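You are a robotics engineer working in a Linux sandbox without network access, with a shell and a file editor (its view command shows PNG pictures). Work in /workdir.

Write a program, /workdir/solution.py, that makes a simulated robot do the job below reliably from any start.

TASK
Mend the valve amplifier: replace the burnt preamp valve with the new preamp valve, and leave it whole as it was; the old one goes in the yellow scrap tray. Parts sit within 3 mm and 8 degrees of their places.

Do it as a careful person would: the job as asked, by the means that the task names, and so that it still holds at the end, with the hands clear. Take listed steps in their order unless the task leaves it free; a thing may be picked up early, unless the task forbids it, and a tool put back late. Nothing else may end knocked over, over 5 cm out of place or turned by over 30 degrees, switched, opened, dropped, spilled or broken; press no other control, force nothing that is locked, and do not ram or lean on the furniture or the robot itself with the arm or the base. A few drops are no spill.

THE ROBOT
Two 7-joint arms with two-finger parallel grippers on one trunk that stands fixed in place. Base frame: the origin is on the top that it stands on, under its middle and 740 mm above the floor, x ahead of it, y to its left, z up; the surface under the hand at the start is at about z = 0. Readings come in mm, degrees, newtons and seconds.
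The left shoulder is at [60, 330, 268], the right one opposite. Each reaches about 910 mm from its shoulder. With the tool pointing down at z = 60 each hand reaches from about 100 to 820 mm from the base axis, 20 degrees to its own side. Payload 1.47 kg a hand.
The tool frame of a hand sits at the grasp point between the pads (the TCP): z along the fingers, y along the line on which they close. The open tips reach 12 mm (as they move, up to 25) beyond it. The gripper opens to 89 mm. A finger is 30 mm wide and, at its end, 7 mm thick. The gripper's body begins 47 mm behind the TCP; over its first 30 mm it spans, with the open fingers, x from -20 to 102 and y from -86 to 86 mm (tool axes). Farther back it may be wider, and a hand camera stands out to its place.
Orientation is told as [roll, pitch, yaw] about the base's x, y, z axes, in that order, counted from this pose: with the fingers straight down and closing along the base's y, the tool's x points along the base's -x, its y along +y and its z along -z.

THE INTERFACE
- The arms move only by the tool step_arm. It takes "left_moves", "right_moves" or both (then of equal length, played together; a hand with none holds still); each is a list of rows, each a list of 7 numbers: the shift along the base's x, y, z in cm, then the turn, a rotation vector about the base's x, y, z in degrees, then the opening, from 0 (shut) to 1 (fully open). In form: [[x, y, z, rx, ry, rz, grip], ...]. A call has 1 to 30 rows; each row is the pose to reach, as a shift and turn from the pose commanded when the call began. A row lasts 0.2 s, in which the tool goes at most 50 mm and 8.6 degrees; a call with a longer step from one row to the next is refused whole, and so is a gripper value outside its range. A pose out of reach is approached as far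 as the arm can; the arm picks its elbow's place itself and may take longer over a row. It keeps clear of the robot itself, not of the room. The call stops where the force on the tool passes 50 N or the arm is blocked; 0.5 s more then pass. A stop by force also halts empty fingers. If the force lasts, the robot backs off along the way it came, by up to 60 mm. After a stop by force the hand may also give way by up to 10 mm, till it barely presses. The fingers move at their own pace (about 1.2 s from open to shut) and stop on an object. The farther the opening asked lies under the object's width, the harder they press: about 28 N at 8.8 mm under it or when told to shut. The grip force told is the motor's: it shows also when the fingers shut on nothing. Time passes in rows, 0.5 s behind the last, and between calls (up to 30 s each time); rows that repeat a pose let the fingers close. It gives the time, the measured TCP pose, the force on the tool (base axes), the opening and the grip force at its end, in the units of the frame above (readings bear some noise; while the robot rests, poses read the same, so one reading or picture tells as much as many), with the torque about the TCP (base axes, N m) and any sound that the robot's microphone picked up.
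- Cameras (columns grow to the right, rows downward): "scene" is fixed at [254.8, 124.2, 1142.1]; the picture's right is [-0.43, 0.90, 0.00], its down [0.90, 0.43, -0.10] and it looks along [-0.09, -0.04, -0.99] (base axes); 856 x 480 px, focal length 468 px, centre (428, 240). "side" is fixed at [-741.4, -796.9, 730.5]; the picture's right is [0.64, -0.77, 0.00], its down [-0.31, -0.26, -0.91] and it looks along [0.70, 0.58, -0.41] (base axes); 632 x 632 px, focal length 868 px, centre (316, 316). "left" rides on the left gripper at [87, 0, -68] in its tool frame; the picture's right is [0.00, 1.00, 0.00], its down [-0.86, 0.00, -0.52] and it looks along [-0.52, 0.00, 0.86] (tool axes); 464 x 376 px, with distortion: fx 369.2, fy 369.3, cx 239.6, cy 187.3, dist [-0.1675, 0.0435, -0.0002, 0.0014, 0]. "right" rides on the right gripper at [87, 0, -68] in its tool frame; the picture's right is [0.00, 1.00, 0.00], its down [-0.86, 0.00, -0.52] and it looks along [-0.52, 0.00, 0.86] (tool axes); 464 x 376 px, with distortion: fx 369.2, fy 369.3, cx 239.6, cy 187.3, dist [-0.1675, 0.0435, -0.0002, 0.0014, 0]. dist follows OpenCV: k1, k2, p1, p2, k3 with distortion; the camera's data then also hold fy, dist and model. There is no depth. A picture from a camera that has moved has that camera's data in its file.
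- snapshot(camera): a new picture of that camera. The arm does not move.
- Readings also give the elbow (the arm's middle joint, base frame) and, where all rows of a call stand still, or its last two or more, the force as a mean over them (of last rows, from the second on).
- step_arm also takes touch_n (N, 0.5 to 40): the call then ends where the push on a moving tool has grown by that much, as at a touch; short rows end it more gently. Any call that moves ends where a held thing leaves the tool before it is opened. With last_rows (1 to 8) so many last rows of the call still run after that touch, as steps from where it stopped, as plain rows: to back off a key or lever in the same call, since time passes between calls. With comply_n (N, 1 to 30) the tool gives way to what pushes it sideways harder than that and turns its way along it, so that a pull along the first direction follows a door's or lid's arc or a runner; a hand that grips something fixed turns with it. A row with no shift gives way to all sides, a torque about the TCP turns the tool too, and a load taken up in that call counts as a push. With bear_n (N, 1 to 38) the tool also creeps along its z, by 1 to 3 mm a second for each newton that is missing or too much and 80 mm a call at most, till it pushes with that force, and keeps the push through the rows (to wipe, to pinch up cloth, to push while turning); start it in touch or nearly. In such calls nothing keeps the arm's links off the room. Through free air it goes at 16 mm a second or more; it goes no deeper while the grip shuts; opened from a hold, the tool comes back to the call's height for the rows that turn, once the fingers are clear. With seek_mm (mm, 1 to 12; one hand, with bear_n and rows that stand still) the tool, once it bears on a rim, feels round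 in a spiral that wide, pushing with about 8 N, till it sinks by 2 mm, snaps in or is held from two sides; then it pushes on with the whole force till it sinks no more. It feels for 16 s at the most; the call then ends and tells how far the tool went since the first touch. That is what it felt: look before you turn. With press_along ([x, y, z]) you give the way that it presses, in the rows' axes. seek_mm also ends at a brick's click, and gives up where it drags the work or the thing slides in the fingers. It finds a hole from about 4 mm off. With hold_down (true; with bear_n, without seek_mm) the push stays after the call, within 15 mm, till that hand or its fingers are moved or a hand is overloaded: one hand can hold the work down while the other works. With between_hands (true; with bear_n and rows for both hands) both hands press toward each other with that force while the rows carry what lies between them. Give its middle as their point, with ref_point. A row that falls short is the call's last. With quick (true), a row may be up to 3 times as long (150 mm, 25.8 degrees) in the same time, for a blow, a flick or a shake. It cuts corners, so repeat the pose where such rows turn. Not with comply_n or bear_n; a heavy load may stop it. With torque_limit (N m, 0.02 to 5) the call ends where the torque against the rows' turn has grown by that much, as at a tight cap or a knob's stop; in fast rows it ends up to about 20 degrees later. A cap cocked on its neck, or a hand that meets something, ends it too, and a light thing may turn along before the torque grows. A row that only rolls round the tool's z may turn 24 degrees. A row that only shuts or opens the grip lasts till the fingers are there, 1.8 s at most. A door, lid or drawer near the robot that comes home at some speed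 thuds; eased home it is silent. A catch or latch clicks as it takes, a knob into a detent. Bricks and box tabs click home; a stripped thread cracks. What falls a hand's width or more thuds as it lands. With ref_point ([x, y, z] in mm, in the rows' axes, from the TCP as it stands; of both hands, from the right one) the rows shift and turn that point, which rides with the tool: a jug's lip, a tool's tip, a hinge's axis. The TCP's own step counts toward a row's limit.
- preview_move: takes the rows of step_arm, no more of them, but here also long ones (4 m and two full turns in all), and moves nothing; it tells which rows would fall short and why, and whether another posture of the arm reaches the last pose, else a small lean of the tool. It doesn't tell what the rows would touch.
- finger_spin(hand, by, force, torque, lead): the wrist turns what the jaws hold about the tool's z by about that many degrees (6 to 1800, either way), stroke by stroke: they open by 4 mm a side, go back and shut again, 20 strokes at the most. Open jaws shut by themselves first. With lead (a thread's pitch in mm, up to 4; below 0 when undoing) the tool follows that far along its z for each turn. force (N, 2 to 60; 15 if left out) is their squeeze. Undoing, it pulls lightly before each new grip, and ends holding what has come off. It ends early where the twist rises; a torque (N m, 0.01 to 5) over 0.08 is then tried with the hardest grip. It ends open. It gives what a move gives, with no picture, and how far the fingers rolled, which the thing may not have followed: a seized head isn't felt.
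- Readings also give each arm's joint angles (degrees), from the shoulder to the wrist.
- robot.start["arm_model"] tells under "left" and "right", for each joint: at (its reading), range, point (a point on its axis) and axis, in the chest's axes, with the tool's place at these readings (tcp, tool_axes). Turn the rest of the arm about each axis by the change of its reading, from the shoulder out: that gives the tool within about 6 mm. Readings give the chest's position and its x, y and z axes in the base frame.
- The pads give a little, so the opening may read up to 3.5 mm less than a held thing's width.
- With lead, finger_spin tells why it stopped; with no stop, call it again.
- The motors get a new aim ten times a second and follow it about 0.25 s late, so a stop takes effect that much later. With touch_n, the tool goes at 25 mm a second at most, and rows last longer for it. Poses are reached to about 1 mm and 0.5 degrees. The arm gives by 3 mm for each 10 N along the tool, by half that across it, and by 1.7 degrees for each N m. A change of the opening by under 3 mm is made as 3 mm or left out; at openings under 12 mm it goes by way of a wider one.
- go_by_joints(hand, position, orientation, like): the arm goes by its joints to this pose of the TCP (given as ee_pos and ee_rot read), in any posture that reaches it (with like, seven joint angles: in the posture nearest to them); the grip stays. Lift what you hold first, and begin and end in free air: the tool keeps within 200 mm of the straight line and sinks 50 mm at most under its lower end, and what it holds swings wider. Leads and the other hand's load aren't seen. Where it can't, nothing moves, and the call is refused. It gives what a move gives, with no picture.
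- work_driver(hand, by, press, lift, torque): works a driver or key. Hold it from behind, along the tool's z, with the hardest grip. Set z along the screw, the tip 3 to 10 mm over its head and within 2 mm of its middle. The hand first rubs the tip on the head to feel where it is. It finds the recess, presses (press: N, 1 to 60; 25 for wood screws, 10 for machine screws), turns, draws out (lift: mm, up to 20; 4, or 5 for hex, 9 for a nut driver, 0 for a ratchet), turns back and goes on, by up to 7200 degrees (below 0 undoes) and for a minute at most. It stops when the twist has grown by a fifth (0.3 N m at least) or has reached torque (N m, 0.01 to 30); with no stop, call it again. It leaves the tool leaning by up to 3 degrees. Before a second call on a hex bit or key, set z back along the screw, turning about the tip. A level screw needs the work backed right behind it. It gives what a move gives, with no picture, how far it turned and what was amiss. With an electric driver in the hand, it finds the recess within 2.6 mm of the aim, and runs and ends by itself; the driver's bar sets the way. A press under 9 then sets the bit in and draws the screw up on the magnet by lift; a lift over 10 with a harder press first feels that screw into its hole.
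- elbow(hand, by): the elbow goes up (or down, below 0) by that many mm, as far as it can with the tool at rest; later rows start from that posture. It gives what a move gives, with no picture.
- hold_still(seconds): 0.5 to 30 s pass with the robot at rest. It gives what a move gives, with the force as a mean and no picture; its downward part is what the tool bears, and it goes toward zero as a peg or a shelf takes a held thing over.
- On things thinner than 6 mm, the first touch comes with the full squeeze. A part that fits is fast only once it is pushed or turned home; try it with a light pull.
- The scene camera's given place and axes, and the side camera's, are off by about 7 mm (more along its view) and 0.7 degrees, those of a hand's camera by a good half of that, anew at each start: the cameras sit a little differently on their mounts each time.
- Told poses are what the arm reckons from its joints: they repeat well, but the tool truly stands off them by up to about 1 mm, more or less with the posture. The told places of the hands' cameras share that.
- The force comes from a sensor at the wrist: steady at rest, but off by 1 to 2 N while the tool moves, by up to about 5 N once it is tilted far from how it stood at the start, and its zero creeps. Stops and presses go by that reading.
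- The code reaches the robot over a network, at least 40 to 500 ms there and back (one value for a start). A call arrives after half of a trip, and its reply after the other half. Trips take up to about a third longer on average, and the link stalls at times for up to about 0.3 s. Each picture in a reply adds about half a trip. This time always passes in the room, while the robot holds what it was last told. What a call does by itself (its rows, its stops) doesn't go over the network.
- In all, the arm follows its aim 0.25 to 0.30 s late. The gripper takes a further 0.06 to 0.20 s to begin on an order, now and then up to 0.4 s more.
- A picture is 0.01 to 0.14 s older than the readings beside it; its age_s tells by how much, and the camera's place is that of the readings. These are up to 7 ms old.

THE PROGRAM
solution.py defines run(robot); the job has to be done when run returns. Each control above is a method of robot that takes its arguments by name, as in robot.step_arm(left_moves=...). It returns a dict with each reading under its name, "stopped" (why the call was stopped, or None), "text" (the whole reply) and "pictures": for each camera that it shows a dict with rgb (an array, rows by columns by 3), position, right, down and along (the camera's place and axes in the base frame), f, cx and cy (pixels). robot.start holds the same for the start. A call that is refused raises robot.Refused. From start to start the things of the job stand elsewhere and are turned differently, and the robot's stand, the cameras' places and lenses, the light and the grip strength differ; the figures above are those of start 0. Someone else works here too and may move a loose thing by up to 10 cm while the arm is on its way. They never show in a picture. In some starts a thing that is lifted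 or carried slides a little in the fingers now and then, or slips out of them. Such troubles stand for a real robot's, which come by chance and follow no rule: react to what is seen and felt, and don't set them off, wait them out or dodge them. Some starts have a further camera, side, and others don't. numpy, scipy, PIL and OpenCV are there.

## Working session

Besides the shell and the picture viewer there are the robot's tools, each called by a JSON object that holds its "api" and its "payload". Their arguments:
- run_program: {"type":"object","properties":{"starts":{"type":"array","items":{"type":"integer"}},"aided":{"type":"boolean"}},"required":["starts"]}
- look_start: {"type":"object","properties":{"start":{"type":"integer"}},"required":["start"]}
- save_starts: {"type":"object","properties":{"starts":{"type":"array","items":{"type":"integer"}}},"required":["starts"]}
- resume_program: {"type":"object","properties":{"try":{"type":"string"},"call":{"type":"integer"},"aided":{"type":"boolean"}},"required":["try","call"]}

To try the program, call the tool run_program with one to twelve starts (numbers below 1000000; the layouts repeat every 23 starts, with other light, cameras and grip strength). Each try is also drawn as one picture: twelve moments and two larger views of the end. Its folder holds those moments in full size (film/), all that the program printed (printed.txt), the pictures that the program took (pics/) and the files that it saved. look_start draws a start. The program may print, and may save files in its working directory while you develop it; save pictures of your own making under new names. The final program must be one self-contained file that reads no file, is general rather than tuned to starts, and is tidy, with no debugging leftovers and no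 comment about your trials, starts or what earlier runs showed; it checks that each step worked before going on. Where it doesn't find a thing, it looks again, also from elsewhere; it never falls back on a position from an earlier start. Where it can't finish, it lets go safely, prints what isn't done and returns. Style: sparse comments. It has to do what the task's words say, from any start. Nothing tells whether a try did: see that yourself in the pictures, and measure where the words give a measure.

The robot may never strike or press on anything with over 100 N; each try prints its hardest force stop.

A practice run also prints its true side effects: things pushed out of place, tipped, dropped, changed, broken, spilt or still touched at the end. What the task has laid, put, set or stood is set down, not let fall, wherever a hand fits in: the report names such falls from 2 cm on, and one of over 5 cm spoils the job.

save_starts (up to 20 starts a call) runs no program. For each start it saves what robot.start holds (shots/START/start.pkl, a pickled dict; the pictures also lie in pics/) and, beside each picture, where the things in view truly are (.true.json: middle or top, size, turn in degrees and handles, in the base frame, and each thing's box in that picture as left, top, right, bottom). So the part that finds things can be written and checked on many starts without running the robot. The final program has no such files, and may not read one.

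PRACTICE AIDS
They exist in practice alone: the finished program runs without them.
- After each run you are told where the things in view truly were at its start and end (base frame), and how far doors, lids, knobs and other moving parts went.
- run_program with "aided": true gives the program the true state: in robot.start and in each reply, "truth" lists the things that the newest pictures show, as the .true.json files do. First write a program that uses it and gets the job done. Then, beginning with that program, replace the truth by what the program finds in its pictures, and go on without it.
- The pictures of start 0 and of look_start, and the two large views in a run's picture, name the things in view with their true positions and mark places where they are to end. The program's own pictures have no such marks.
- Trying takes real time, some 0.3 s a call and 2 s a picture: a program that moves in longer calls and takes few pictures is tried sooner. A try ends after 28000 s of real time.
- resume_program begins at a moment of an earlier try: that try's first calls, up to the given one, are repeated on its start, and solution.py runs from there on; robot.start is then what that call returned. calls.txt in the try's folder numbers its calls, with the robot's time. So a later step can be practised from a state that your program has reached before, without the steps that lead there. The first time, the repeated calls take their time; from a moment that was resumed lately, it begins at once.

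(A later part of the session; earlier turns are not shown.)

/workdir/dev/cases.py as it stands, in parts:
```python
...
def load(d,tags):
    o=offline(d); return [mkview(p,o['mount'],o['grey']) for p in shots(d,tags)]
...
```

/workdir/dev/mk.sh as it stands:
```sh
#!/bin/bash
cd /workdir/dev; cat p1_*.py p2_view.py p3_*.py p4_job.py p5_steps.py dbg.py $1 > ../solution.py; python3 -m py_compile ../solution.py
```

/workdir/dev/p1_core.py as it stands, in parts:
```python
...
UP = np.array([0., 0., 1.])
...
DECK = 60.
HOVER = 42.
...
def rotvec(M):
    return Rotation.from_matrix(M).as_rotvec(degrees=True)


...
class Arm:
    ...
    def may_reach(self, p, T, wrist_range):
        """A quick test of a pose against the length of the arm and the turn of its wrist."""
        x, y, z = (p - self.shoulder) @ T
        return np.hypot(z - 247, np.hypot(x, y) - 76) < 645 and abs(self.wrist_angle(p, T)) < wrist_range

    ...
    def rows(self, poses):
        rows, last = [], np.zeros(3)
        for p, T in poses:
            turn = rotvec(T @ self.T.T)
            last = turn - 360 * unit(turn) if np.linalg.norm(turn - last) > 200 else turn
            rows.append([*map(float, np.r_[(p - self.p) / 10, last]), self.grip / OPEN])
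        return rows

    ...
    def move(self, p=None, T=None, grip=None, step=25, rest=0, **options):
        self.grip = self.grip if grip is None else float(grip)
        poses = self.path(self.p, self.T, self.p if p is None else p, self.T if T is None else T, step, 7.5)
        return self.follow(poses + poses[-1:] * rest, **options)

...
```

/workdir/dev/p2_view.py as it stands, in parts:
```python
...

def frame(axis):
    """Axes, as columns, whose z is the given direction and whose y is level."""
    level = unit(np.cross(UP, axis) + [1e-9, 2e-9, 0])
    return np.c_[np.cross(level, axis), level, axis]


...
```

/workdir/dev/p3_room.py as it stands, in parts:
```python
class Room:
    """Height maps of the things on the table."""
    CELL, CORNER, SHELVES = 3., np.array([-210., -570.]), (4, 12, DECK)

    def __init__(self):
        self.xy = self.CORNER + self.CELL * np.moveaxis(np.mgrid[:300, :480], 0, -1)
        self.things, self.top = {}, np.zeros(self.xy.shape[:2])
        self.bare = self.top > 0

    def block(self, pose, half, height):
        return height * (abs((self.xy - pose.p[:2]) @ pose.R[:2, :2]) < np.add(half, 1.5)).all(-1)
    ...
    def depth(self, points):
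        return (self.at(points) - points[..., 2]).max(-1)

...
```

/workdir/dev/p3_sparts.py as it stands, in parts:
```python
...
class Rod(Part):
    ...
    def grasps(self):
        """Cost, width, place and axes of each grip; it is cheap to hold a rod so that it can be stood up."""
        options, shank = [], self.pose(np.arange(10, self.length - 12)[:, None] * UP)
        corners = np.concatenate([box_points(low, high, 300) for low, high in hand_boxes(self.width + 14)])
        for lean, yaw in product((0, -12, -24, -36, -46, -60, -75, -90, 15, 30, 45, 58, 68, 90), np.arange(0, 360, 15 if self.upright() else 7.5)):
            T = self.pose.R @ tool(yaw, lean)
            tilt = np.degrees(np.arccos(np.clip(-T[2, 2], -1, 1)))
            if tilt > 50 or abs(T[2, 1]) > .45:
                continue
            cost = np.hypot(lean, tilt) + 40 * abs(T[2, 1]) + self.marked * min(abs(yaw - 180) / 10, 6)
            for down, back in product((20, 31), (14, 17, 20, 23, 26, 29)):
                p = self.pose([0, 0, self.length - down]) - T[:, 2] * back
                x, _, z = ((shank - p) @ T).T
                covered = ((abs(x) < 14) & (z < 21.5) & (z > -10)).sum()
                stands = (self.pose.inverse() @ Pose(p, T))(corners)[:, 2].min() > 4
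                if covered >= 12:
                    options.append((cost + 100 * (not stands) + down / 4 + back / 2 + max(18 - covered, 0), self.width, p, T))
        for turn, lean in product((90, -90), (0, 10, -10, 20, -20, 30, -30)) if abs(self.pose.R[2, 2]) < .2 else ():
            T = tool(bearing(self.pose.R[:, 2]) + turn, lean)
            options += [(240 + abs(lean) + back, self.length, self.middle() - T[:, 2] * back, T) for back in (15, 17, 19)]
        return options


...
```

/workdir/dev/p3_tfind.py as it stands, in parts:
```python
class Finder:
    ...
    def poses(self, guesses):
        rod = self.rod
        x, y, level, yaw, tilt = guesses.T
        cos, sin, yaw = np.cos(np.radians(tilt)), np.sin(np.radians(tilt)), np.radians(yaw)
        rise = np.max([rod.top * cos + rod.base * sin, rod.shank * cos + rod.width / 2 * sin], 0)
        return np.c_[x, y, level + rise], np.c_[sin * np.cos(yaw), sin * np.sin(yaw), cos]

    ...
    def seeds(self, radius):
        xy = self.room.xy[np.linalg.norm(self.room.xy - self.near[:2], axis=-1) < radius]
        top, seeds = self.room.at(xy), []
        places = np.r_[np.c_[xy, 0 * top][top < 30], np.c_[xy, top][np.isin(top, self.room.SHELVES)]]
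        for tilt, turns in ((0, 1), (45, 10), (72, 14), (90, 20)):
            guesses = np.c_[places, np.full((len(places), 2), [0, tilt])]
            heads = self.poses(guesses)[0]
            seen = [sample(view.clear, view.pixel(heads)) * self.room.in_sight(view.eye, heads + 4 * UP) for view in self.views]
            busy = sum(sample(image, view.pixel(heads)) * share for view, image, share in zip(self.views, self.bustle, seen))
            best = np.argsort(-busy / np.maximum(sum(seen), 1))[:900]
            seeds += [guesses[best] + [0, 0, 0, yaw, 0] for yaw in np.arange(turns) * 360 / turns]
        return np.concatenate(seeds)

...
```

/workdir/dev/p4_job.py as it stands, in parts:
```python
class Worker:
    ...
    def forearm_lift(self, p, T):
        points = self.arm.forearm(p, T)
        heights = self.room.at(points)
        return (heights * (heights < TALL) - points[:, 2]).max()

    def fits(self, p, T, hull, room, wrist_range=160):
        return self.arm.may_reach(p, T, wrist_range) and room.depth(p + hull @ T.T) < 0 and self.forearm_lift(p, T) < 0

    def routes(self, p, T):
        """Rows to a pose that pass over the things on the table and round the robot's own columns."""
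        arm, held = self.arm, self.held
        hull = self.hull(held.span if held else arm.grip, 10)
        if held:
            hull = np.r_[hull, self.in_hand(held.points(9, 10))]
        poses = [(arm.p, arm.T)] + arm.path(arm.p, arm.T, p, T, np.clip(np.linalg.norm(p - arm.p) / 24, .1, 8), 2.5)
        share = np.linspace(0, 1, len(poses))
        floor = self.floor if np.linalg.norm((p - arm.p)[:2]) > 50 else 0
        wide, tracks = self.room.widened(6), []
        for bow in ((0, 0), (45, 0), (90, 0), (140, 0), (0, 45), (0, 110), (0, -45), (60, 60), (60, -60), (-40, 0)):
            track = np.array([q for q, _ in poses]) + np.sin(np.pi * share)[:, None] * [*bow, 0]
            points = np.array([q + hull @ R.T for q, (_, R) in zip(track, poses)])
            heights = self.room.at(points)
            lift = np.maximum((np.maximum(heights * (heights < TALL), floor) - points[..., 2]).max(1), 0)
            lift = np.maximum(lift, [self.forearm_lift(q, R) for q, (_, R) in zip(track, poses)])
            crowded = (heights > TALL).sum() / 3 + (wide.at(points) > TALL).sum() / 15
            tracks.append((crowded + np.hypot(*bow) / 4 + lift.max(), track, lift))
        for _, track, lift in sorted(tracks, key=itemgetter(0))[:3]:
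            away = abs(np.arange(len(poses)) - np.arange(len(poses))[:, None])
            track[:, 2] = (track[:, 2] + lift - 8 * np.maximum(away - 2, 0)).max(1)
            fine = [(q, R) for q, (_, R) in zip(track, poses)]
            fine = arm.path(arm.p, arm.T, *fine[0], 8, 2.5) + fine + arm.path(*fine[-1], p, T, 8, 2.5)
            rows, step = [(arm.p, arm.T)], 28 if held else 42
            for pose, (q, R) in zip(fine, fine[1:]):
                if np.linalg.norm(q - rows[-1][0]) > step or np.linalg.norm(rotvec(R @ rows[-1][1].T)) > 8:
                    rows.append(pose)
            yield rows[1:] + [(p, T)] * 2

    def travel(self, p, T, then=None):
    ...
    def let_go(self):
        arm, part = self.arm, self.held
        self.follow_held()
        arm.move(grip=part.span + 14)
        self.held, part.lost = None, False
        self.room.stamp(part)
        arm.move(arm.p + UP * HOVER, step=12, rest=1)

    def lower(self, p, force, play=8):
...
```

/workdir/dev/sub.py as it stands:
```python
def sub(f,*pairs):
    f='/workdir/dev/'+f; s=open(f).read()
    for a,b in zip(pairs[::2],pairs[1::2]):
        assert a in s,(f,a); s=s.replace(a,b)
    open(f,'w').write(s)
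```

```bash
cd /workdir/dev && sed -n 80,135p /workdir/runs/023_start28/log.txt | cut -c1-420; ls /workdir/runs/023_start28 | head -60
```

```text
78 step l t 129.4 [269.2, -304.6, 275.8] [0.1, 0.0, -40.0] F [0.2, 0.1, -0.2] M [-0.03, 0.03, -0.01] w 50.7 J [76, 49, -13, 35, 10, 94, -151]  
80 step l t 132.4 [109.2, -107.6, 260.9] [0.1, -0.1, -40.0] F [0.3, 0.1, 0.1] M [0.0, 0.05, -0.01] w 50.7 J [92, -6, -8, 118, -1, 67, -135]  
81 snap new_valve_far
83 step l t 136.4 [-9.4, -164.2, 261.0] [-0.1, 0.1, 35.0] F [0.0, -0.1, 0.2] M [0.0, 0.0, -0.02] w 50.7 J [95, 4, 3, 106, 0, 69, -46]  
84 snap new_valve_far
86 step l t 140.3 [194.9, -246.1, 260.1] [0.0, -0.3, 99.8] F [0.2, 0.4, -0.3] M [-0.06, 0.03, -0.01] w 50.7 J [88, 24, -15, 80, 6, 76, -7]  
87 snap new_valve_far
lead [ 111.33 -132.41    0.     86.64   39.44] -1.0
89 step l t 149.5 [121.1, -126.7, 145.4] [0.2, 0.0, -135.2] F [0.2, 0.1, -0.2] M [-0.02, 0.03, -0.01] w 50.7 J [106, 4, -24, 126, 2, 49, 125]  
90 snap new_valve_near
92 step l t 153.9 [125.3, -150.4, 145.6] [0.0, -0.1, 135.2] F [0.0, 0.2, -0.1] M [-0.03, 0.0, 0.0] w 50.7 J [102, 9, -20, 120, 4, 50, 34]  
93 snap new_valve_near
95 step l t 158.4 [101.0, -154.5, 145.9] [0.1, -0.1, 45.1] F [0.2, 0.1, -0.1] M [-0.01, 0.05, -0.01] w 50.7 J [97, 9, -12, 120, 2, 51, -51]  
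96 snap new_valve_near
98 step l t 162.6 [95.3, -134.3, 146.2] [0.0, 0.0, -30.0] F [0.2, 0.0, -0.1] M [-0.01, 0.04, 0.0] w 50.7 J [90, 5, -4, 125, 0, 49, -124]  
99 snap new_valve_near
found [ 112.19 -131.69    0.     96.08   37.25] -1.96 | T [112.0, -139.0, 24.0] 14.0 42
101 step l t 172.2 [244.5, -102.2, 258.8] [0.0, 0.0, -25.1] F [0.4, 0.3, 0.0] M [-0.05, 0.05, -0.01] w 50.7 J [78, -1, -11, 113, 0, 68, -138]  
102 snap new_valve_far
104 step l t 175.4 [217.9, -221.1, 281.1] [0.3, 0.0, 14.8] F [0.2, 0.1, -0.1] M [-0.02, 0.03, -0.01] w 50.7 J [84, 19, -12, 82, 4, 77, -94]  
105 snap new_valve_far
107 step l t 179.9 [274.0, -288.4, 258.4] [0.1, -0.1, 104.8] F [0.2, 0.2, 0.0] M [-0.03, 0.04, -0.01] w 50.7 J [83, 42, -25, 53, 16, 86, -11]  
108 snap new_valve_far
lead [ 126.62 -169.68    0.    110.03   76.73] -2.02
110 step l t 189.2 [141.5, -167.8, 135.5] [-0.1, 0.0, -135.0] F [0.2, 0.2, 0.1] M [-0.03, 0.03, 0.0] w 50.7 J [126, 18, -48, 116, 17, 52, 113]  
111 snap new_valve_near
112 elbo l t 191.1 [141.2, -167.9, 135.5] [-0.1, 0.0, -135.1] F [0.4, 0.3, -0.2] M [-0.05, 0.07, -0.02] w 50.7 J [111, 15, -32, 116, 10, 50, 118] {'by': 120} ['left hand out of reach, approached as far as the arm can: row 1']
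114 step l t 194.9 [143.8, -191.2, 136.4] [0.0, -0.1, 135.0] F [0.2, 0.2, 0.4] M [-0.04, 0.02, 0.0] w 50.7 J [102, 18, -23, 111, 8, 52, 29]  
115 snap new_valve_near
117 step l t 199.8 [143.2, -177.1, 150.1] [0.1, -0.1, 29.9] F [0.4, 0.1, 0.1] M [-0.03, 0.06, -0.02] w 50.7 J [94, 13, -14, 113, 4, 53, -72]  
118 snap new_valve_near
120 step l t 203.6 [115.5, -174.6, 135.4] [0.0, 0.0, -29.8] F [0.5, 0.1, 0.1] M [-0.02, 0.09, -0.02] w 50.7 J [89, 13, -6, 116, 1, 50, -127]  
121 snap new_valve_near
found [ 118.4  -152.21    0.    306.2    90.  ] -4.13 | T [112.0, -139.0, 24.0] 14.0 42
123 step l t 215.4 [-117.2, -273.4, 300.6] [0.1, 0.1, 4.9] F [0.2, 0.3, 0.2] M [-0.06, 0.03, 0.0] w 50.7 J [105, 34, 1, 57, 0, 88, -68]  
124 snap new_valve_far
lead [ -93.02 -346.13    0.     48.06   90.  ] -0.16
126 step l t 220.4 [-53.2, -230.1, 186.8] [0.0, 0.1, -55.0] F [0.3, 0.3, 0.1] M [-0.04, 0.03, -0.01] w 50.7 J [93, 21, 9, 95, -3, 62, -131]  
127 snap new_valve_near
129 step l t 223.4 [-118.9, -353.7, 131.7] [0.1, 0.0, -15.1] F [0.2, 0.0, 0.2] M [0.0, 0.03, 0.01] w 50.7 J [100, 60, 12, 41, -10, 79, -87]  
130 snap new_valve_near
131 preview left hand would fall short: row 3, 4, 5, 6, 7, 8, 9, 10, 11, 12, 13, 14, 15 (row 3: the arm would meet the robot's body;
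133 step l t 225.9 [-120.1, -353.2, 133.3] [0.1, 0.0, -7.1] F [0.0, 0.3, -0.1] M [-0.04, 0.01, 0.0] w 50.7 J [100, 60, 11, 40, -9, 79, -79]  ['stops so far: 1', "stopped in row 3 (left hand): the arm was blocked (arm near the robot's body); the commanded pose is now the measured one"]
TROUBLE the arm was stopped on its way | T [112.0, -139.0, 24.0] 14.0 42
134 step l t 227.3 [-120.3, -353.9, 150.5] [0.0, 0.0, -7.1] F [0.5, -0.1, 0.7] M [0.02, 0.07, -0.01] w 50.7 J [101, 61, 11, 36, -10, 82, -79]  ["left hand out of reach, approached as far as the arm can: row 4 (row 4: the arm would meet the robot's body; short by 9.0 mm and 0.0 degrees)", 'stops so far: 2', "stopped in row 4 (left hand): the arm was blocked (arm near the robot's body); the commanded pose is now the me
135 step l t 228.3 [-120.3, -353.6, 149.8] [0.1, 0.0, -7.1] F [0.2, 0.4, -0.1] M [-0.05, 0.04, -0.01] w 50.7 J [101, 61, 11, 36, -10, 82, -79]  ['stops so far: 2']
137 step l t 229.7 [-120.3, -353.7, 149.8] [0.1, 0.0, -7.1] F [0.3, 0.3, 0.0] M [-0.04, 0.05, -0.02] w 50.7 J [100, 61, 11, 36, -10, 82, -79]  ['stops so far: 3', "stopped in row 1 (left hand): the arm was blocked (arm near the robot's body); the commanded pose is now the measured one"]
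TROUBLE the arm was stopped on its way | T [112.0, -139.0, 24.0] 14.0 42
138 step l t 232.3 [-120.1, -351.4, 176.7] [0.0, 0.0, -7.1] F [0.3, 0.2, -0.1] M [-0.02, 0.05, 0.0] w 50.7 J [94, 70, 59, 23, -55, 96, -72]  ['left hand out of reach, approached as far as the arm can: row 4 (row 4: the arm is stretched; short by 10.0 mm and 0.0 degrees)', 'stops so far: 3']
139 step l t 233.3 [-120.1, -351.5, 176.7] [0.0, 0.0, -7.1] F [0.2, 0.4, -0.1] M [-0.07, 0.03, 0.0] w 50.7 J [95, 71, 59, 21, -55, 97, -73]  ['stops so far: 3']
140 elbo l t 234.5 [-120.1, -351.5, 176.7] [0.0, 0.0, -7.1] F [0.4, 0.3, 0.0] M [-0.04, 0.05, -0.01] w 50.7 J [95, 71, 59, 21, -55, 97, -73] {'by': 120} ['left hand out of reach, approached as far as the arm can: row 1', 'stops so far: 3']
142 step l t 237.2 [-149.5, -306.4, 267.4] [-0.1, 0.2, 34.9] F [0.3, 0.3, 0.0] M [-0.05, 0.04, 0.0] w 50.7 J [90, 57, 57, 36, -46, 99, -23]  ['stops so far: 3']
143 snap new_valve_far
144 elbo l t 239.4 [-149.5, -306.5, 267.2] [-0.1, 0.2, 34.8] F [0.3, 0.2, -0.1] M [-0.04, 0.04, -0.01] w 50.7 J [90, 57, 57, 36, -46, 99, -23] {'by': 120} ['left hand out of reach, approached as far as the arm can: row 1', 'stops so far: 3']
146 step l t 243.0 [-160.8, -299.1, 243.7] [-0.2, 0.1, -45.0] F [0.5, 0.3, 0.1] M [-0.04, 0.07, 0.0] w 50.7 J [84, 57, 63, 47, -49, 95, -98]  ['stops so far: 3']
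147 snap new_valve_far
calls.txt
film
film.png
log.txt
pics
pics.pkl
printed.txt
solution.py
v005_survey.png
v007_survey.png
v009_survey.png
v012_cage_round.png
v015_cage_round.png
v018_cage_round.png
v022_cage_over.png
v026_cage_grip.png
v038_shield_over.png
v042_shield_grip.png
v053_burnt_valve_over.png
v063_tray.png
v066_tray.png
v074_tray.png
v077_tray.png
v081_new_valve_far.png
v084_new_valve_far.png
v087_new_valve_far.png
v090_new_valve_near.png
v093_new_valve_near.png
v096_new_valve_near.png
v099_new_valve_near.png
v102_new_valve_far.png
v105_new_valve_far.png
v108_new_valve_far.png
v111_new_valve_near.png
v115_new_valve_near.png
v118_new_valve_near.png
v121_new_valve_near.png
v124_new_valve_far.png
v127_new_valve_near.png
v130_new_valve_near.png
v143_new_valve_far.png
v147_new_valve_far.png
v151_new_valve_far.png
v155_new_valve_far.png
v158_new_valve_near.png
v161_new_valve_near.png
v169_new_valve_far.png
v172_new_valve_far.png
v175_new_valve_far.png
v179_new_valve_far.png
v182_new_valve_near.png
v185_new_valve_near.png
v188_new_valve_near.png
```

```bash
cd /workdir/dev && cat ds.py | head -60; cat train2.py labels.py signs.py
```

```text
import pickle,glob,numpy as np,cv2,sys
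sys.path.insert(0,'/workdir/dev')
from cam import Cam
from mont import mont
def shots(d,tags=None):
    d=glob.glob('/workdir/runs/'+d)[0]; out=[]
    for p in pickle.load(open(d+'/pics.pkl','rb')):
        if tags and p['tag'] not in tags: continue
        if p['cam']!='left' and not tags: continue
        q=dict(p['pic']); q['rgb']=cv2.imread(f"{d}/v{p['n']:03d}_{p['tag']}.png")[...,::-1].copy()
        p['pic']=q; p['c']=Cam(q); p['run']=d.split('/')[-1]
        p['t']={t['name']+('_top' if 'top' in t else ''):t for t in p['truth'] or []}
        out.append(p)
    return out
def crop(p,X,mm=45,size=220,gain=1.6,img=None):
    c=p['c']; u,v=c.px(X)[0]; r=mm*369/np.linalg.norm(np.array(X)-c.o); s=size/(2*r)
    M=np.array([[s,0,size/2-s*u],[0,s,size/2-s*v]])
    im=cv2.warpAffine(c.rgb if img is None else img,M,(size,size),flags=cv2.INTER_CUBIC)
    return np.clip(im*float(gain),0,255).astype(np.uint8)
FULL=['008_start1','009_start3','009_start7','009_start10','009_start13','009_start16']
ALL=FULL+['009_start5','009_start18','009_start19']
import os
def lib(*parts):
    g={}
    exec(''.join(open(f'/workdir/dev/{p}.py').read() for p in parts),g); return g
def told_of(d):
    n=int(d.split('start')[1]); s=pickle.load(open(f'/workdir/shots/{n}/start.pkl','rb')); return s
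def draw(view,curves,gain=1.5,scale=2,col=(0,255,0)):
    im=cv2.resize(np.clip(view.rgb*gain,0,255).astype(np.uint8),None,fx=scale,fy=scale,interpolation=cv2.INTER_CUBIC)
    for pts in curves:
        for u,v in view.pixel(pts):
            if abs(u)<2000 and abs(v)<2000: cv2.circle(im,(int((u+.5)*scale*16-8),int((v+.5)*scale*16-8)),16,col,-1,cv2.LINE_AA,4)
    return im
TOLD=(np.array([86.5,0,-68.]),np.array([[0,1,0],[-.8560,0,-.5170],[-.5170,0,.8560]]).T)
def view_of(g,p,mount=TOLD):
    q=p['pic']; T=np.array([q[k] for k in('right','down','along')]).T@TOLD[1].T
    return g['View'](q,np.array(p['pos'],float),T,mount,p['w'])
def views_of(g,d,tags=None):
    S=shots(d); m=g['measure_mount']([p['pic'] for p in S if p['w']>88 and p['tag'] in('survey','vfar','cage')],TOLD)
    out=[]
    for p in S:
        if tags is None or p['tag'] in tags:
            v=view_of(g,p,m); v.info=p; out.append(v)
    return out
import sys,time; sys.path.insert(0,'/workdir/dev')
from cases import *
from labels import *
globals().update({k:v for k,v in g.items() if k not in('log',)})
from scipy.optimize import minimize
np.set_printoptions(precision=2,suppress=True,linewidth=220)
rng=np.random.default_rng(1)
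ROD={'v':('new valve',True),'d':('new valve',True),'o':('burnt valve',True),'s':('shield',False)}
def true_X(f,H,A):
    X=np.array([[H[0],H[1],0,bearing(A),round(np.degrees(np.arccos(np.clip(A[2],-1,1))))]],float)
    if X[0,4]>85: X[0,4]=90
    if X[0,4]<5: X[0,4]=0
    X[0,2]=H[2]-f.poses(X)[0][0,2]
    if abs(X[0,2])<3: X[0,2]=0
    return X
def write(L):
    out='\n\nLOOKS = {\n'
    for n,two in L.items():
        out+=f"    '{n}': ("+(',\n'+' '*(len(n)+9)).join('dict('+', '.join(f'{a}={b:g}' for a,b in w.items())+')' for w in two)+'),\n'
    open('/workdir/dev/p1_looks.py','w').write(out[:-2]+'}\n')
def mine(kinds,verbose,only=None):
  for case in all_cases():
    d,k,t,key=case['d'],case['k'],case['t'],case['key']
    kk='v' if k=='d' else k
    if kk not in kinds or (only and only not in key): continue
    rod=Valve(ROD[k][0]) if ROD[k][1] else Shield(); H,A=true_pose(case)
    f_=f'/tmp/data_{kk}.pkl'; DATA=DD.setdefault(kk,pickle.load(open(f_,'rb')) if os.path.exists(f_) else {})
    for tag,V,room in view_sets(case):
        t0=time.time(); far='far' in tag
        f=Finder(rod,V,room,H+rng.normal(0,25 if far else 4,3)*[1,1,0])
        S=f.seeds(150 if far else 60); S=S[np.argsort(-f.score(S))]
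        X,s=f.refine(S); tt=time.time()-t0
        Xa=np.r_[X,f.refine(S,1,1.5)[0],f.refine(S[S[:,4]==0],3)[0],f.refine(S[S[:,4]>0],3)[0]]
        Xt0=true_X(f,H,A)
        if Xt0[0,4]==90:
            fl=Xt0.copy(); fl[0,:2]=(H-A*(2*rod.top-rod.length))[:2]; fl[0,3]+=180; Xa=np.r_[Xa,f.refine(fl.repeat(3,0),4,1.5)[0]]
        sa=f.score(Xa); F,cnt=f.mean_traits(Xa); Hs,As=f.poses(Xa)
        mid=lambda H,A:H-A*(rod.top-rod.length/2)
        err=np.linalg.norm(mid(Hs,As)-mid(H,A),axis=1); ang=np.degrees(np.arccos(np.clip(As@A,-1,1)))
        bad=((err>13)|(ang>40))&(cnt>0)
        Xt,st=f.refine(Xt0.repeat(4,0),4,.6); Ft,ct=f.mean_traits(Xt[:1]); names=list(F)
        M=np.array([F[n] for n in names]).T; pen=sa-np.where(Xa[:,4]==0,*(sum(w*F.get(n,1) for n,w in l.items()) for l in rod.looks))
        D=DATA.setdefault((key,tag),dict(neg=np.zeros((0,len(names)+2)))); D['names']=names
        D['pos']=np.r_[[Ft[n][0] for n in names],Xt[0,4]==0] if ct[0]>0 and not case.get('hard') else None
        new=np.c_[M,Xa[:,4]==0,np.minimum(pen,0)*(pen<-.6)][bad][np.argsort(-sa[bad])]
        D['neg']=np.r_[D['neg'],new[new[:,-2]==0][:30],new[new[:,-2]==1][:20]][-250:]
        ok=err[0]<6 and ang[0]<15; riv=sa[bad].max() if bad.any() else -9
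        if not ok or verbose or st[0]<0 or riv>st[0]-1: print(key,tag.ljust(5),'t%d'%Xt0[0,4],len(V),ct[0],'%.1fs'%tt,'OK ' if ok else 'BAD','true %.1f'%st[0],'best %.1f'%s[0],'rival %.1f'%riv,'err %.1f ang %.0f'%(err[0],ang[0]),X[0].round() if not ok else '',flush=True)
  for kk in DD: pickle.dump(DD[kk],open(f'/tmp/data_{kk}.pkl','wb'))
def solve(kinds):
  for kk in kinds:
    D=list(pickle.load(open(f'/tmp/data_{kk}.pkl','rb')).values()); names=D[0]['names']; two=[]
    for up in (1,0):
        P=np.array([v['pos'][:-1] for v in D if v['pos'] is not None and v['pos'][-1]==up]).reshape(-1,len(names))
        N_=[v['neg'][v['neg'][:,-2]==up] for v in D]; N_=[n for n in N_ if len(n)]
        Nf=np.concatenate(N_); idx=np.repeat(np.arange(len(N_)),[len(n) for n in N_]); k=len(P)/len(N_)
        def loss(w):
            zp=P@w[:-1]+w[-1]; z=Nf[:,:-2]@w[:-1]+w[-1]+Nf[:,-1]
            e=np.exp(np.minimum(2*z,60)); S=np.bincount(idx,e)+1e-30; zz=np.log(S)/2
            l=np.logaddexp(0,1-zp).sum()+np.logaddexp(0,zz).sum()*k**.5+.05*(w[:-1]**2).sum()+.25*np.sqrt(w[:-1]**2+.003).sum()
            gp=-1/(1+np.exp(zp-1)); gn=(k**.5/(1+np.exp(-zz)))[idx]*e/S[idx]
            return l,np.r_[P.T@gp+Nf[:,:-2].T@gn+.1*w[:-1]+.25*w[:-1]/np.sqrt(w[:-1]**2+.003),gp.sum()+gn.sum()]
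        w=minimize(loss,np.zeros(len(names)+1),jac=True).x
        small=abs(w[:-1])<.3; w[-1]+=P.mean(0)[small]@w[:-1][small]
        two.append({**{n:round(x,1) for n,x,sm in zip(names,w,small) if not sm},'bias':round(w[-1],1)})
        print(kk,'up' if up else 'lying',len(P),{a:float(b) for a,b in two[-1].items()})
    L=lib('p1_looks')['LOOKS']; L[ROD[kk][0]]=tuple(two); write(L); LOOKS[ROD[kk][0]]=tuple(two)
DD={}
if __name__=='__main__':
    import io,contextlib
    n=int(sys.argv[2])
    for i in range(n):
        with contextlib.redirect_stdout(io.StringIO() if i<n-1 else sys.stdout): mine(sys.argv[1],'-v' in sys.argv,([a[2:] for a in sys.argv if a.startswith('-k')]+[None])[0])
        if '-n' not in sys.argv:
            with contextlib.redirect_stdout(io.StringIO() if i<n-1 else sys.stdout): solve(sys.argv[1])
from cases import *
FLIP={'13_12o','13_2d','13_23d','13_5s','13_8o','14_42v','16_19v80','16_19v185','19_65v13','19_60s125','19_62o182','19_64o116','19_66o258','19_67o162','19_66s226'}
HARD={'12_4d'}
def all_cases():
    for d,k,t in cases():
        key=f'{d[1:3]}_{d[9:]}{k}'
        yield dict(d=d,k=k,t=t,key=key,hard=key in HARD,sets={x:[p['n'] for p in pickle.load(open(f'/workdir/runs/{d}/pics.pkl','rb')) if p['tag']==k+x] for x in('far','near')})
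def true_pose(c):
    t=c['t']; top,L=(57,57) if c['k']=='s' else (39.5,54)
    p=np.array(t['centre']); y=np.radians(t['yaw']+90+180*(c['key'] in FLIP)); ti=np.radians(t['tilt'])
    a=np.array([np.cos(y)*np.sin(ti),np.sin(y)*np.sin(ti),np.cos(ti)])
    if t['tilt']<5: p[2]=t['foot_top_z'][0]+L/2
    return p+a*(top-L/2),a
def view_sets(c):
    d=c['d']; room=room_of(d,cage=c['k']=='v' and d<'015'); o=offline(d); S=shots(d)
    for tag,ns in c['sets'].items():
        V=[mkview(p,o['mount'],o['grey']) for p in S if p['n'] in ns]
        if V: yield tag,V,room
SKIP={'19_60s158','19_62s134'}
_old=all_cases
PART={'new':'v','shield':'s','burnt':'o'}
def all_cases():
    yield from _old()
    for d in sorted(x.split('/')[-1] for x in glob.glob('/workdir/runs/0*') if x.split('/')[-1]>'015'):
        f=f'/workdir/runs/{d}/pics.pkl'
        if not os.path.exists(f): continue
        P=pickle.load(open(f,'rb')); groups=[]
        if sum(p['tag']=='survey' for p in P)<3 or not P[0]['truth']: continue
        last=None
        for p in P:
            w=p['tag'].split('_')
            if w[0] in PART and w[-1] in('far','near'):
                if last==p['tag'] and len(groups[-1][2])<(3 if w[-1]=='far' or w[0]!='new' else 4): groups[-1][2].append(p)
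                else: groups.append((PART[w[0]],w[-1],[p]))
            last=p['tag']
        cs=[]
        for k,tag,ps in groups:
            T=[t for p in ps for t in p['truth'] if t['name']==N[k]]
            if len(T)<2 or T[0]['centre']!=T[-1]['centre']: continue
            t=T[0]; p=ps[0]['pic']
            if tag=='near' and np.mean([np.linalg.norm(np.array(q['pos'][:2])-t['centre'][:2]) for q in ps])>75: continue
            if cs and cs[-1]['k']==k and cs[-1]['t']['centre']==t['centre']: cs[-1]['sets'].setdefault(tag,[q['n'] for q in ps])
            else: cs.append(dict(d=d,k=k,t=t,key=f'{d[1:3]}_{d[9:]}{k}{ps[0]["n"]}',sets={tag:[q['n'] for q in ps]}))
        for c in cs:
            c['hard']=c['key'] in HARD
            if c['key'] not in SKIP: yield c
import sys; sys.path.insert(0,'/workdir/dev')
from labels import *
ims=[];labs=[]
for c in all_cases():
    if c['t']['tilt']<10 or c['k'] not in sys.argv[1] or (len(sys.argv)>2 and c['key']<sys.argv[2]): continue
    H,A=true_pose(c)
    sets=list(view_sets(c)); V=sets[-1][1][:3]
    for v in V:
        im=v.info['pic']['rgb'].copy(); cv2.circle(im,tuple(np.int32(v.pixel(H+A*(22 if c['k']!='s' else 8)))),3,(0,255,0),-1)
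        ims.append(crop(v.info,H-A*(12 if c['k']!='s' else 28),48,133,1.5,im))
    ims+=[np.zeros((133,133,3),np.uint8)]*(3-len(V)); labs+=[c['key'],'','']
mont(ims,'/tmp/m1.png',9,1,labs)
```

```bash
cd /workdir/runs/023_start28 && python3 -c "
import cv2,numpy as np
ims=[cv2.imread(f'v{n:03d}_new_valve_near.png') for n in (90,93,96,99)]
cv2.imwrite('/tmp/m1.png',cv2.resize(np.vstack([np.hstack(ims[:2]),np.hstack(ims[2:])]),None,fx=1.3,fy=1.3))"
```

```text
(no output)
```

View /tmp/m1.png

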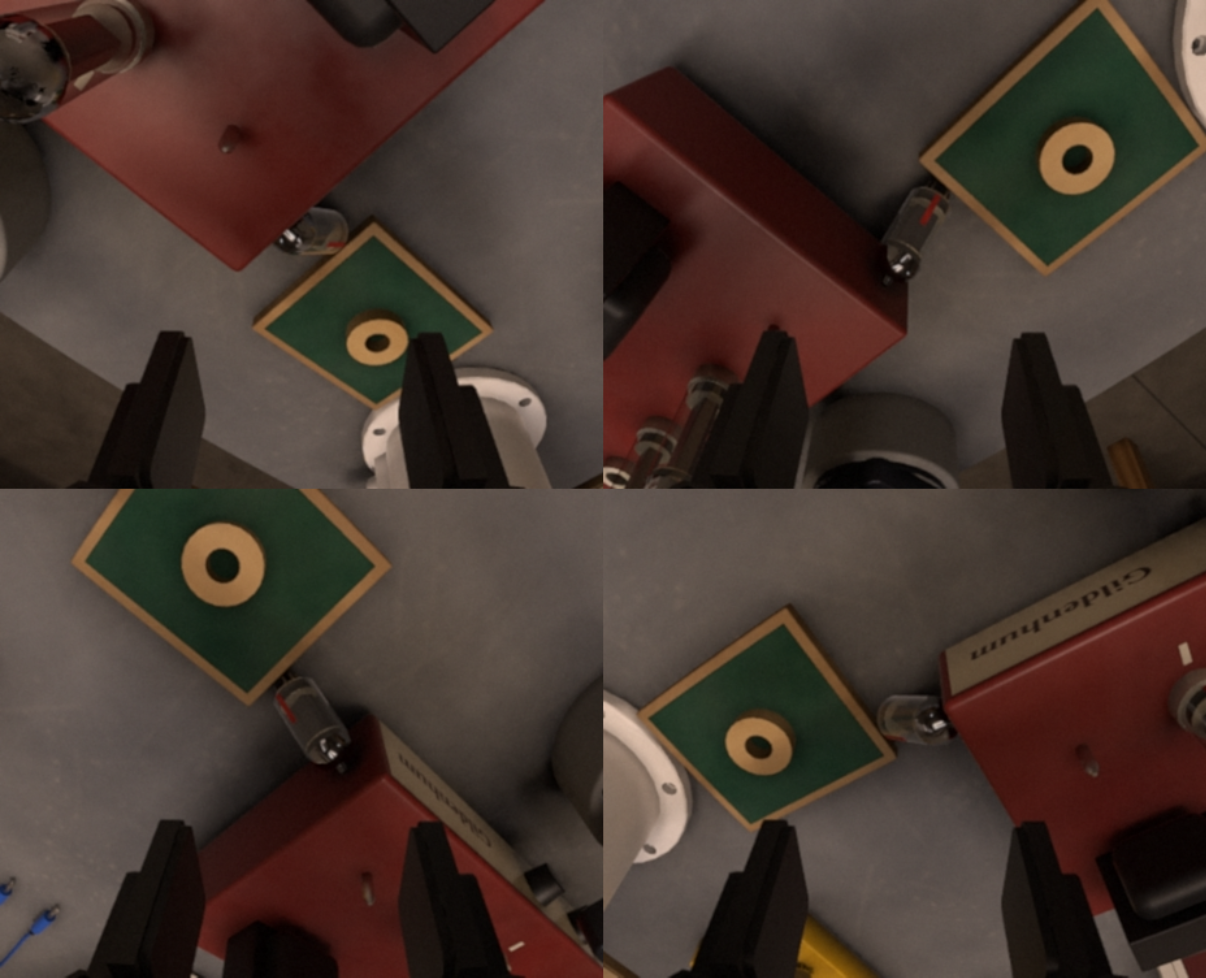

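```bash
cd /workdir/dev && cat a5.py mk.sh ls.sh sub.py; cp p*.py old/ 2>/dev/null; mkdir -p old/b && cp p*.py old/b/
python3 - <<'E'
from sub import sub
sub('p3_sparts.py',"down / 4 + back / 2 + max(18 - covered, 0)","down / 3 + back / 2 + max(15 - covered, 0)")
sub('p4_job.py',
"""            rows, step = [(arm.p, arm.T)], 28 if held else 42
            for pose, (q, R) in zip(fine, fine[1:]):
                if np.linalg.norm(q - rows[-1][0]) > step or np.linalg.norm(rotvec(R @ rows[-1][1].T)) > 8:
                    rows.append(pose)
            yield rows[1:] + [(p, T)] * 2
""",
"""            yield thin_out([(arm.p, arm.T)] + fine, 28 if held else 42) + [(p, T)] * 2
""",
"""        return self.arm.may_reach(p, T, wrist_range) and room.depth(p + hull @ T.T) < 0 and self.forearm_lift(p, T) < 0
""",
"""        return (p[0] > room.EDGE and self.arm.may_reach(p, T, wrist_range)
                and room.depth(p + hull @ T.T) < 0 and self.forearm_lift(p, T) < 0)
""",
"""        arm.move(arm.p + UP * HOVER, step=12, rest=1)
""",
"""        above = part.pose(part.points(99))[:, 2].max() - arm.p[2] + 36
        arm.move(arm.p + UP * max(above, HOVER), step=12, rest=1)
""")
sub('p3_room.py',"CELL, CORNER, SHELVES = 3., np.array([-210., -570.]), (4, 12, DECK)","CELL, CORNER, EDGE, SHELVES = 3., np.array([-210., -570.]), -30, (4, 12, DECK)")
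sub('p3_tfind.py',"xy = self.room.xy[np.linalg.norm(self.room.xy - self.near[:2], axis=-1) < radius]",
"xy = self.room.xy[(np.linalg.norm(self.room.xy - self.near[:2], axis=-1) < radius) & (self.room.xy[..., 0] > Room.EDGE)]")
sub('p2_view.py',"""def frame(axis):""",'''def thin_out(poses, step):
    """Keeps as few poses as make rows of a step's length without cutting corners."""
    points, kept = np.array([p for p, _ in poses]), [0]
    for i in range(2, len(poses)):
        run = points[kept[-1]:i + 1] - points[kept[-1]]
        length, turn = np.linalg.norm(run[-1]), np.linalg.norm(rotvec(poses[i][1] @ poses[kept[-1]][1].T))
        if length > step or turn > 8 or np.linalg.norm(np.cross(run, run[-1]), axis=1).max() > 3 * length:
            kept.append(i - 1)
    return [poses[i] for i in kept[1:]]


def frame(axis):''')
E
grep -n "EDGE" p*.py | cut -c1-150; for n in 0 1 5 18 19 23 28 30 37; do python3 -c "
import pickle,numpy as np
s=pickle.load(open('/workdir/shots/$n/start.pkl','rb')); print($n,s['chest position'],s['arm_model']['left']['point'][0])"; done
```

```text
def run(robot):
    import re
    job=Job(robot); arm=job.arm; out=open('log.txt','w')
    def first_fail(poses):
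        t=robot.preview_move(left_moves=arm.rows(poses))['text']
        if 'every row is in reach' in t: return None,''
        m=re.search(r'row (\d+): ([^;]*);',t); return (int(m.group(1))-1,m.group(2)) if m else (0,t[:80])
    for q in np.array([[100., -30, -100, 95, 0, 70, -90], [150, -10, -168, 80, 0, 75, -90]]): ok=job.other.by_joints(*job.other.forward(q)[:2],q)
    p,T=np.array([60,-130,300.]),tool(90); arm.by_joints(p,T,arm.posture(p,T))
    for grip in (88,32):
      arm.move(grip=grip)
      for yaw in (5,185,-45,-85,95):
        for pitch in (0,-22,-44) if grip==32 else (0,):
            res=[]
            for roll in (0,-7.5,-15,-30):
              r=[]
              for z in (32,74):
                T=spin([roll,0,0])@spin([0,pitch,0])@tool(yaw)
                pre=arm.path(arm.p,arm.T,np.array([32,-160,200.]),T,200,30)+[(np.array([32,-170.,z]),T)]
                Y=np.arange(-175,-256,-5)
                i,why=first_fail(pre+[(np.array([32.,y,z]),T) for y in Y])
                r.append('all' if i is None else f'pre{i}{why[-4:]}' if i<len(pre) else f'{Y[i-len(pre)]}{why[-4:]}')
              res.append(r)
            print(grip,yaw,pitch,res,file=out,flush=True)
#!/bin/bash
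cd /workdir/dev; cat p1_*.py p2_view.py p3_*.py p4_job.py p5_steps.py dbg.py $1 > ../solution.py; python3 -m py_compile ../solution.py
#!/bin/bash
# summary log
/workdir/dev/lg.sh $1 ${2:-0} ${3:-9999} 400 | grep -v ' snap \| preview \|go_b\|elbo' | awk '!/^[0-9]+ [0-9.]+ / || /TOUCH|heard|bear|stop|left the/' | sed -e 's/ J \[[^]]*\]//' -e 's/  */ /g' -e 's/-0\. /0 /g' -e 's/ 0\. / 0 /g'| cut -c1-${4:-200}
def sub(f,*pairs):
    f='/workdir/dev/'+f; s=open(f).read()
    for a,b in zip(pairs[::2],pairs[1::2]):
        assert a in s,(f,a); s=s.replace(a,b)
    open(f,'w').write(s)
p3_room.py:5:    CELL, CORNER, EDGE, SHELVES = 3., np.array([-210., -570.]), -30, (4, 12, DECK)
p3_tfind.py:118:        xy = self.room.xy[(np.linalg.norm(self.room.xy - self.near[:2], axis=-1) < radius) & (self.room.xy[..., 0] > Room.EDGE)]
p4_job.py:36:        return (p[0] > room.EDGE and self.arm.may_reach(p, T, wrist_range)
0 [-0.2, 0.0, 267.9] [60.0, 330.0, 0.0]
1 [-0.1, 0.1, 268.0] [60.0, 330.0, 0.0]
5 [-0.2, 0.1, 267.9] [60.0, 330.0, 0.0]
18 [-0.2, 0.0, 268.0] [60.0, 330.0, 0.0]
19 [-0.1, -0.0, 268.0] [60.0, 330.0, 0.0]
23 [0.0, -0.2, 267.8] [60.0, 330.0, 0.0]
28 [0.1, -0.2, 268.0] [60.0, 330.0, 0.0]
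30 [-0.1, -0.1, 268.1] [60.0, 330.0, 0.0]
37 [-0.2, -0.0, 268.0] [60.0, 330.0, 0.0]
```

```bash
cd /workdir/dev && cat /workdir/runs/022_start18/log.txt; ls /workdir/runs | tail -20; grep -n -E "found|lead|TROUBLE|preview" /workdir/runs/023_start41/log.txt | cut -c1-200 | head -20
```

```text
88 5 0 [['-180body', '-185body'], ['-195body', '-195body'], ['-205body', '-205body'], ['-215body', '-215body']]
88 185 0 [['-180body', '-185body'], ['-195body', '-195body'], ['-205body', '-205body'], ['-215body', '-215body']]
88 -45 0 [['-220 arm', '-220 arm'], ['-225body', '-220body'], ['-220body', '-220body'], ['-225body', '-225body']]
88 -85 0 [['-215body', '-215body'], ['-225body', '-225body'], ['-240body', '-240body'], ['pre6body', '-250body']]
88 95 0 [['pre0 arm', 'pre0 arm'], ['pre1 arm', 'pre1 arm'], ['-190body', '-185 arm'], ['-220body', '-220 arm']]
32 5 0 [['-200body', '-205body'], ['-205body', '-210body'], ['-215body', '-220body'], ['-230body', '-230body']]
32 5 -22 [['-200body', '-210body'], ['-205body', '-215body'], ['pre2body', 'pre2body'], ['pre2body', 'pre2body']]
32 5 -44 [['-205body', '-220body'], ['-210body', '-225body'], ['pre2body', 'pre2body'], ['pre1body', 'pre1body']]
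32 185 0 [['-200body', '-205body'], ['-205body', '-210body'], ['-215body', '-220body'], ['-230body', '-230body']]
32 185 -22 [['-200body', '-210body'], ['-205body', '-215body'], ['pre3body', 'pre3body'], ['pre3body', 'pre3body']]
32 185 -44 [['-205body', '-220body'], ['-210body', '-225body'], ['pre2body', 'pre2body'], ['pre2body', 'pre2body']]
32 -45 0 [['-220 arm', '-220 arm'], ['-230body', '-230body'], ['-240body', '-235body'], ['-235body', '-230body']]
32 -45 -22 [['-225body', '-225body'], ['-235body', '-235body'], ['pre4body', 'pre4body'], ['pre4body', 'pre4body']]
32 -45 -44 [['-235body', '-235body'], ['-240body', '-235body'], ['pre3body', 'pre3body'], ['pre3body', 'pre3body']]
32 -85 0 [['-215body', '-215body'], ['-225body', '-225body'], ['-240body', '-240body'], ['pre6body', '-240body']]
32 -85 -22 [['-220body', '-220body'], ['-235body', '-235body'], ['pre5body', 'pre5body'], ['pre5body', 'pre5body']]
32 -85 -44 [['-240body', '-250body'], ['-250body', '-245body'], ['pre4body', 'pre4body'], ['pre3body', 'pre3body']]
32 95 0 [['pre0 arm', 'pre0 arm'], ['pre1 arm', 'pre1 arm'], ['-190body', '-185 arm'], ['-220body', '-220 arm']]
32 95 -22 [['pre1 arm', 'pre1 arm'], ['-180body', '-185body'], ['pre0body', 'pre0body'], ['pre1body', 'pre1body']]
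32 95 -44 [['-180body', '-195body'], ['-195body', '-205body'], ['pre1body', 'pre1body'], ['pre1body', 'pre1body']]
019_start60
019_start61
019_start62
019_start63
019_start64
019_start65
019_start66
019_start67
020_start18
020_start19
020_start2
020_start5
021_start18
022_start18
023_start26
023_start27
023_start28
023_start29
023_start31
023_start41
62:58 preview left hand would fall short: row 19, 20 (row 19: the arm would meet the other arm; short by 12.0 mm and 1.0 degrees; no c
63:59 preview left hand would fall short: row 17, 18, 19 (row 17: the arm would meet the other arm; short by 5.0 mm and 0.0 degrees; n
64:60 preview left hand would fall short: row 17, 18, 19 (row 17: the arm would meet the other arm; short by 12.0 mm and 1.0 degrees; 
79:found [ 268.87 -334.83    4.    -13.53    0.  ] 3.08
87:lead [  23.77 -216.47    0.    185.33   90.  ] 6.21
96:found [  23.24 -216.53    0.    184.91   90.  ] 1.9 | T [35.0, -217.0, 10.0] 95.0 90
97:TROUBLE the new valve is out of reach | T [35.0, -217.0, 10.0] 95.0 90
108:found [  23.15 -218.2     0.    186.19   90.  ] 1.71 | T [35.0, -217.0, 10.0] 95.0 90
109:TROUBLE the new valve is out of reach | T [35.0, -217.0, 10.0] 95.0 90
120:found [  23.02 -218.39    0.    188.27   90.  ] 1.21 | T [35.0, -217.0, 10.0] 95.0 90
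121:TROUBLE the new valve is out of reach | T [35.0, -217.0, 10.0] 95.0 90
132:found [  23.3  -216.74    0.    183.66   90.  ] 3.14 | T [35.0, -217.0, 10.0] 95.0 90
133:TROUBLE the new valve is out of reach | T [35.0, -217.0, 10.0] 95.0 90
```

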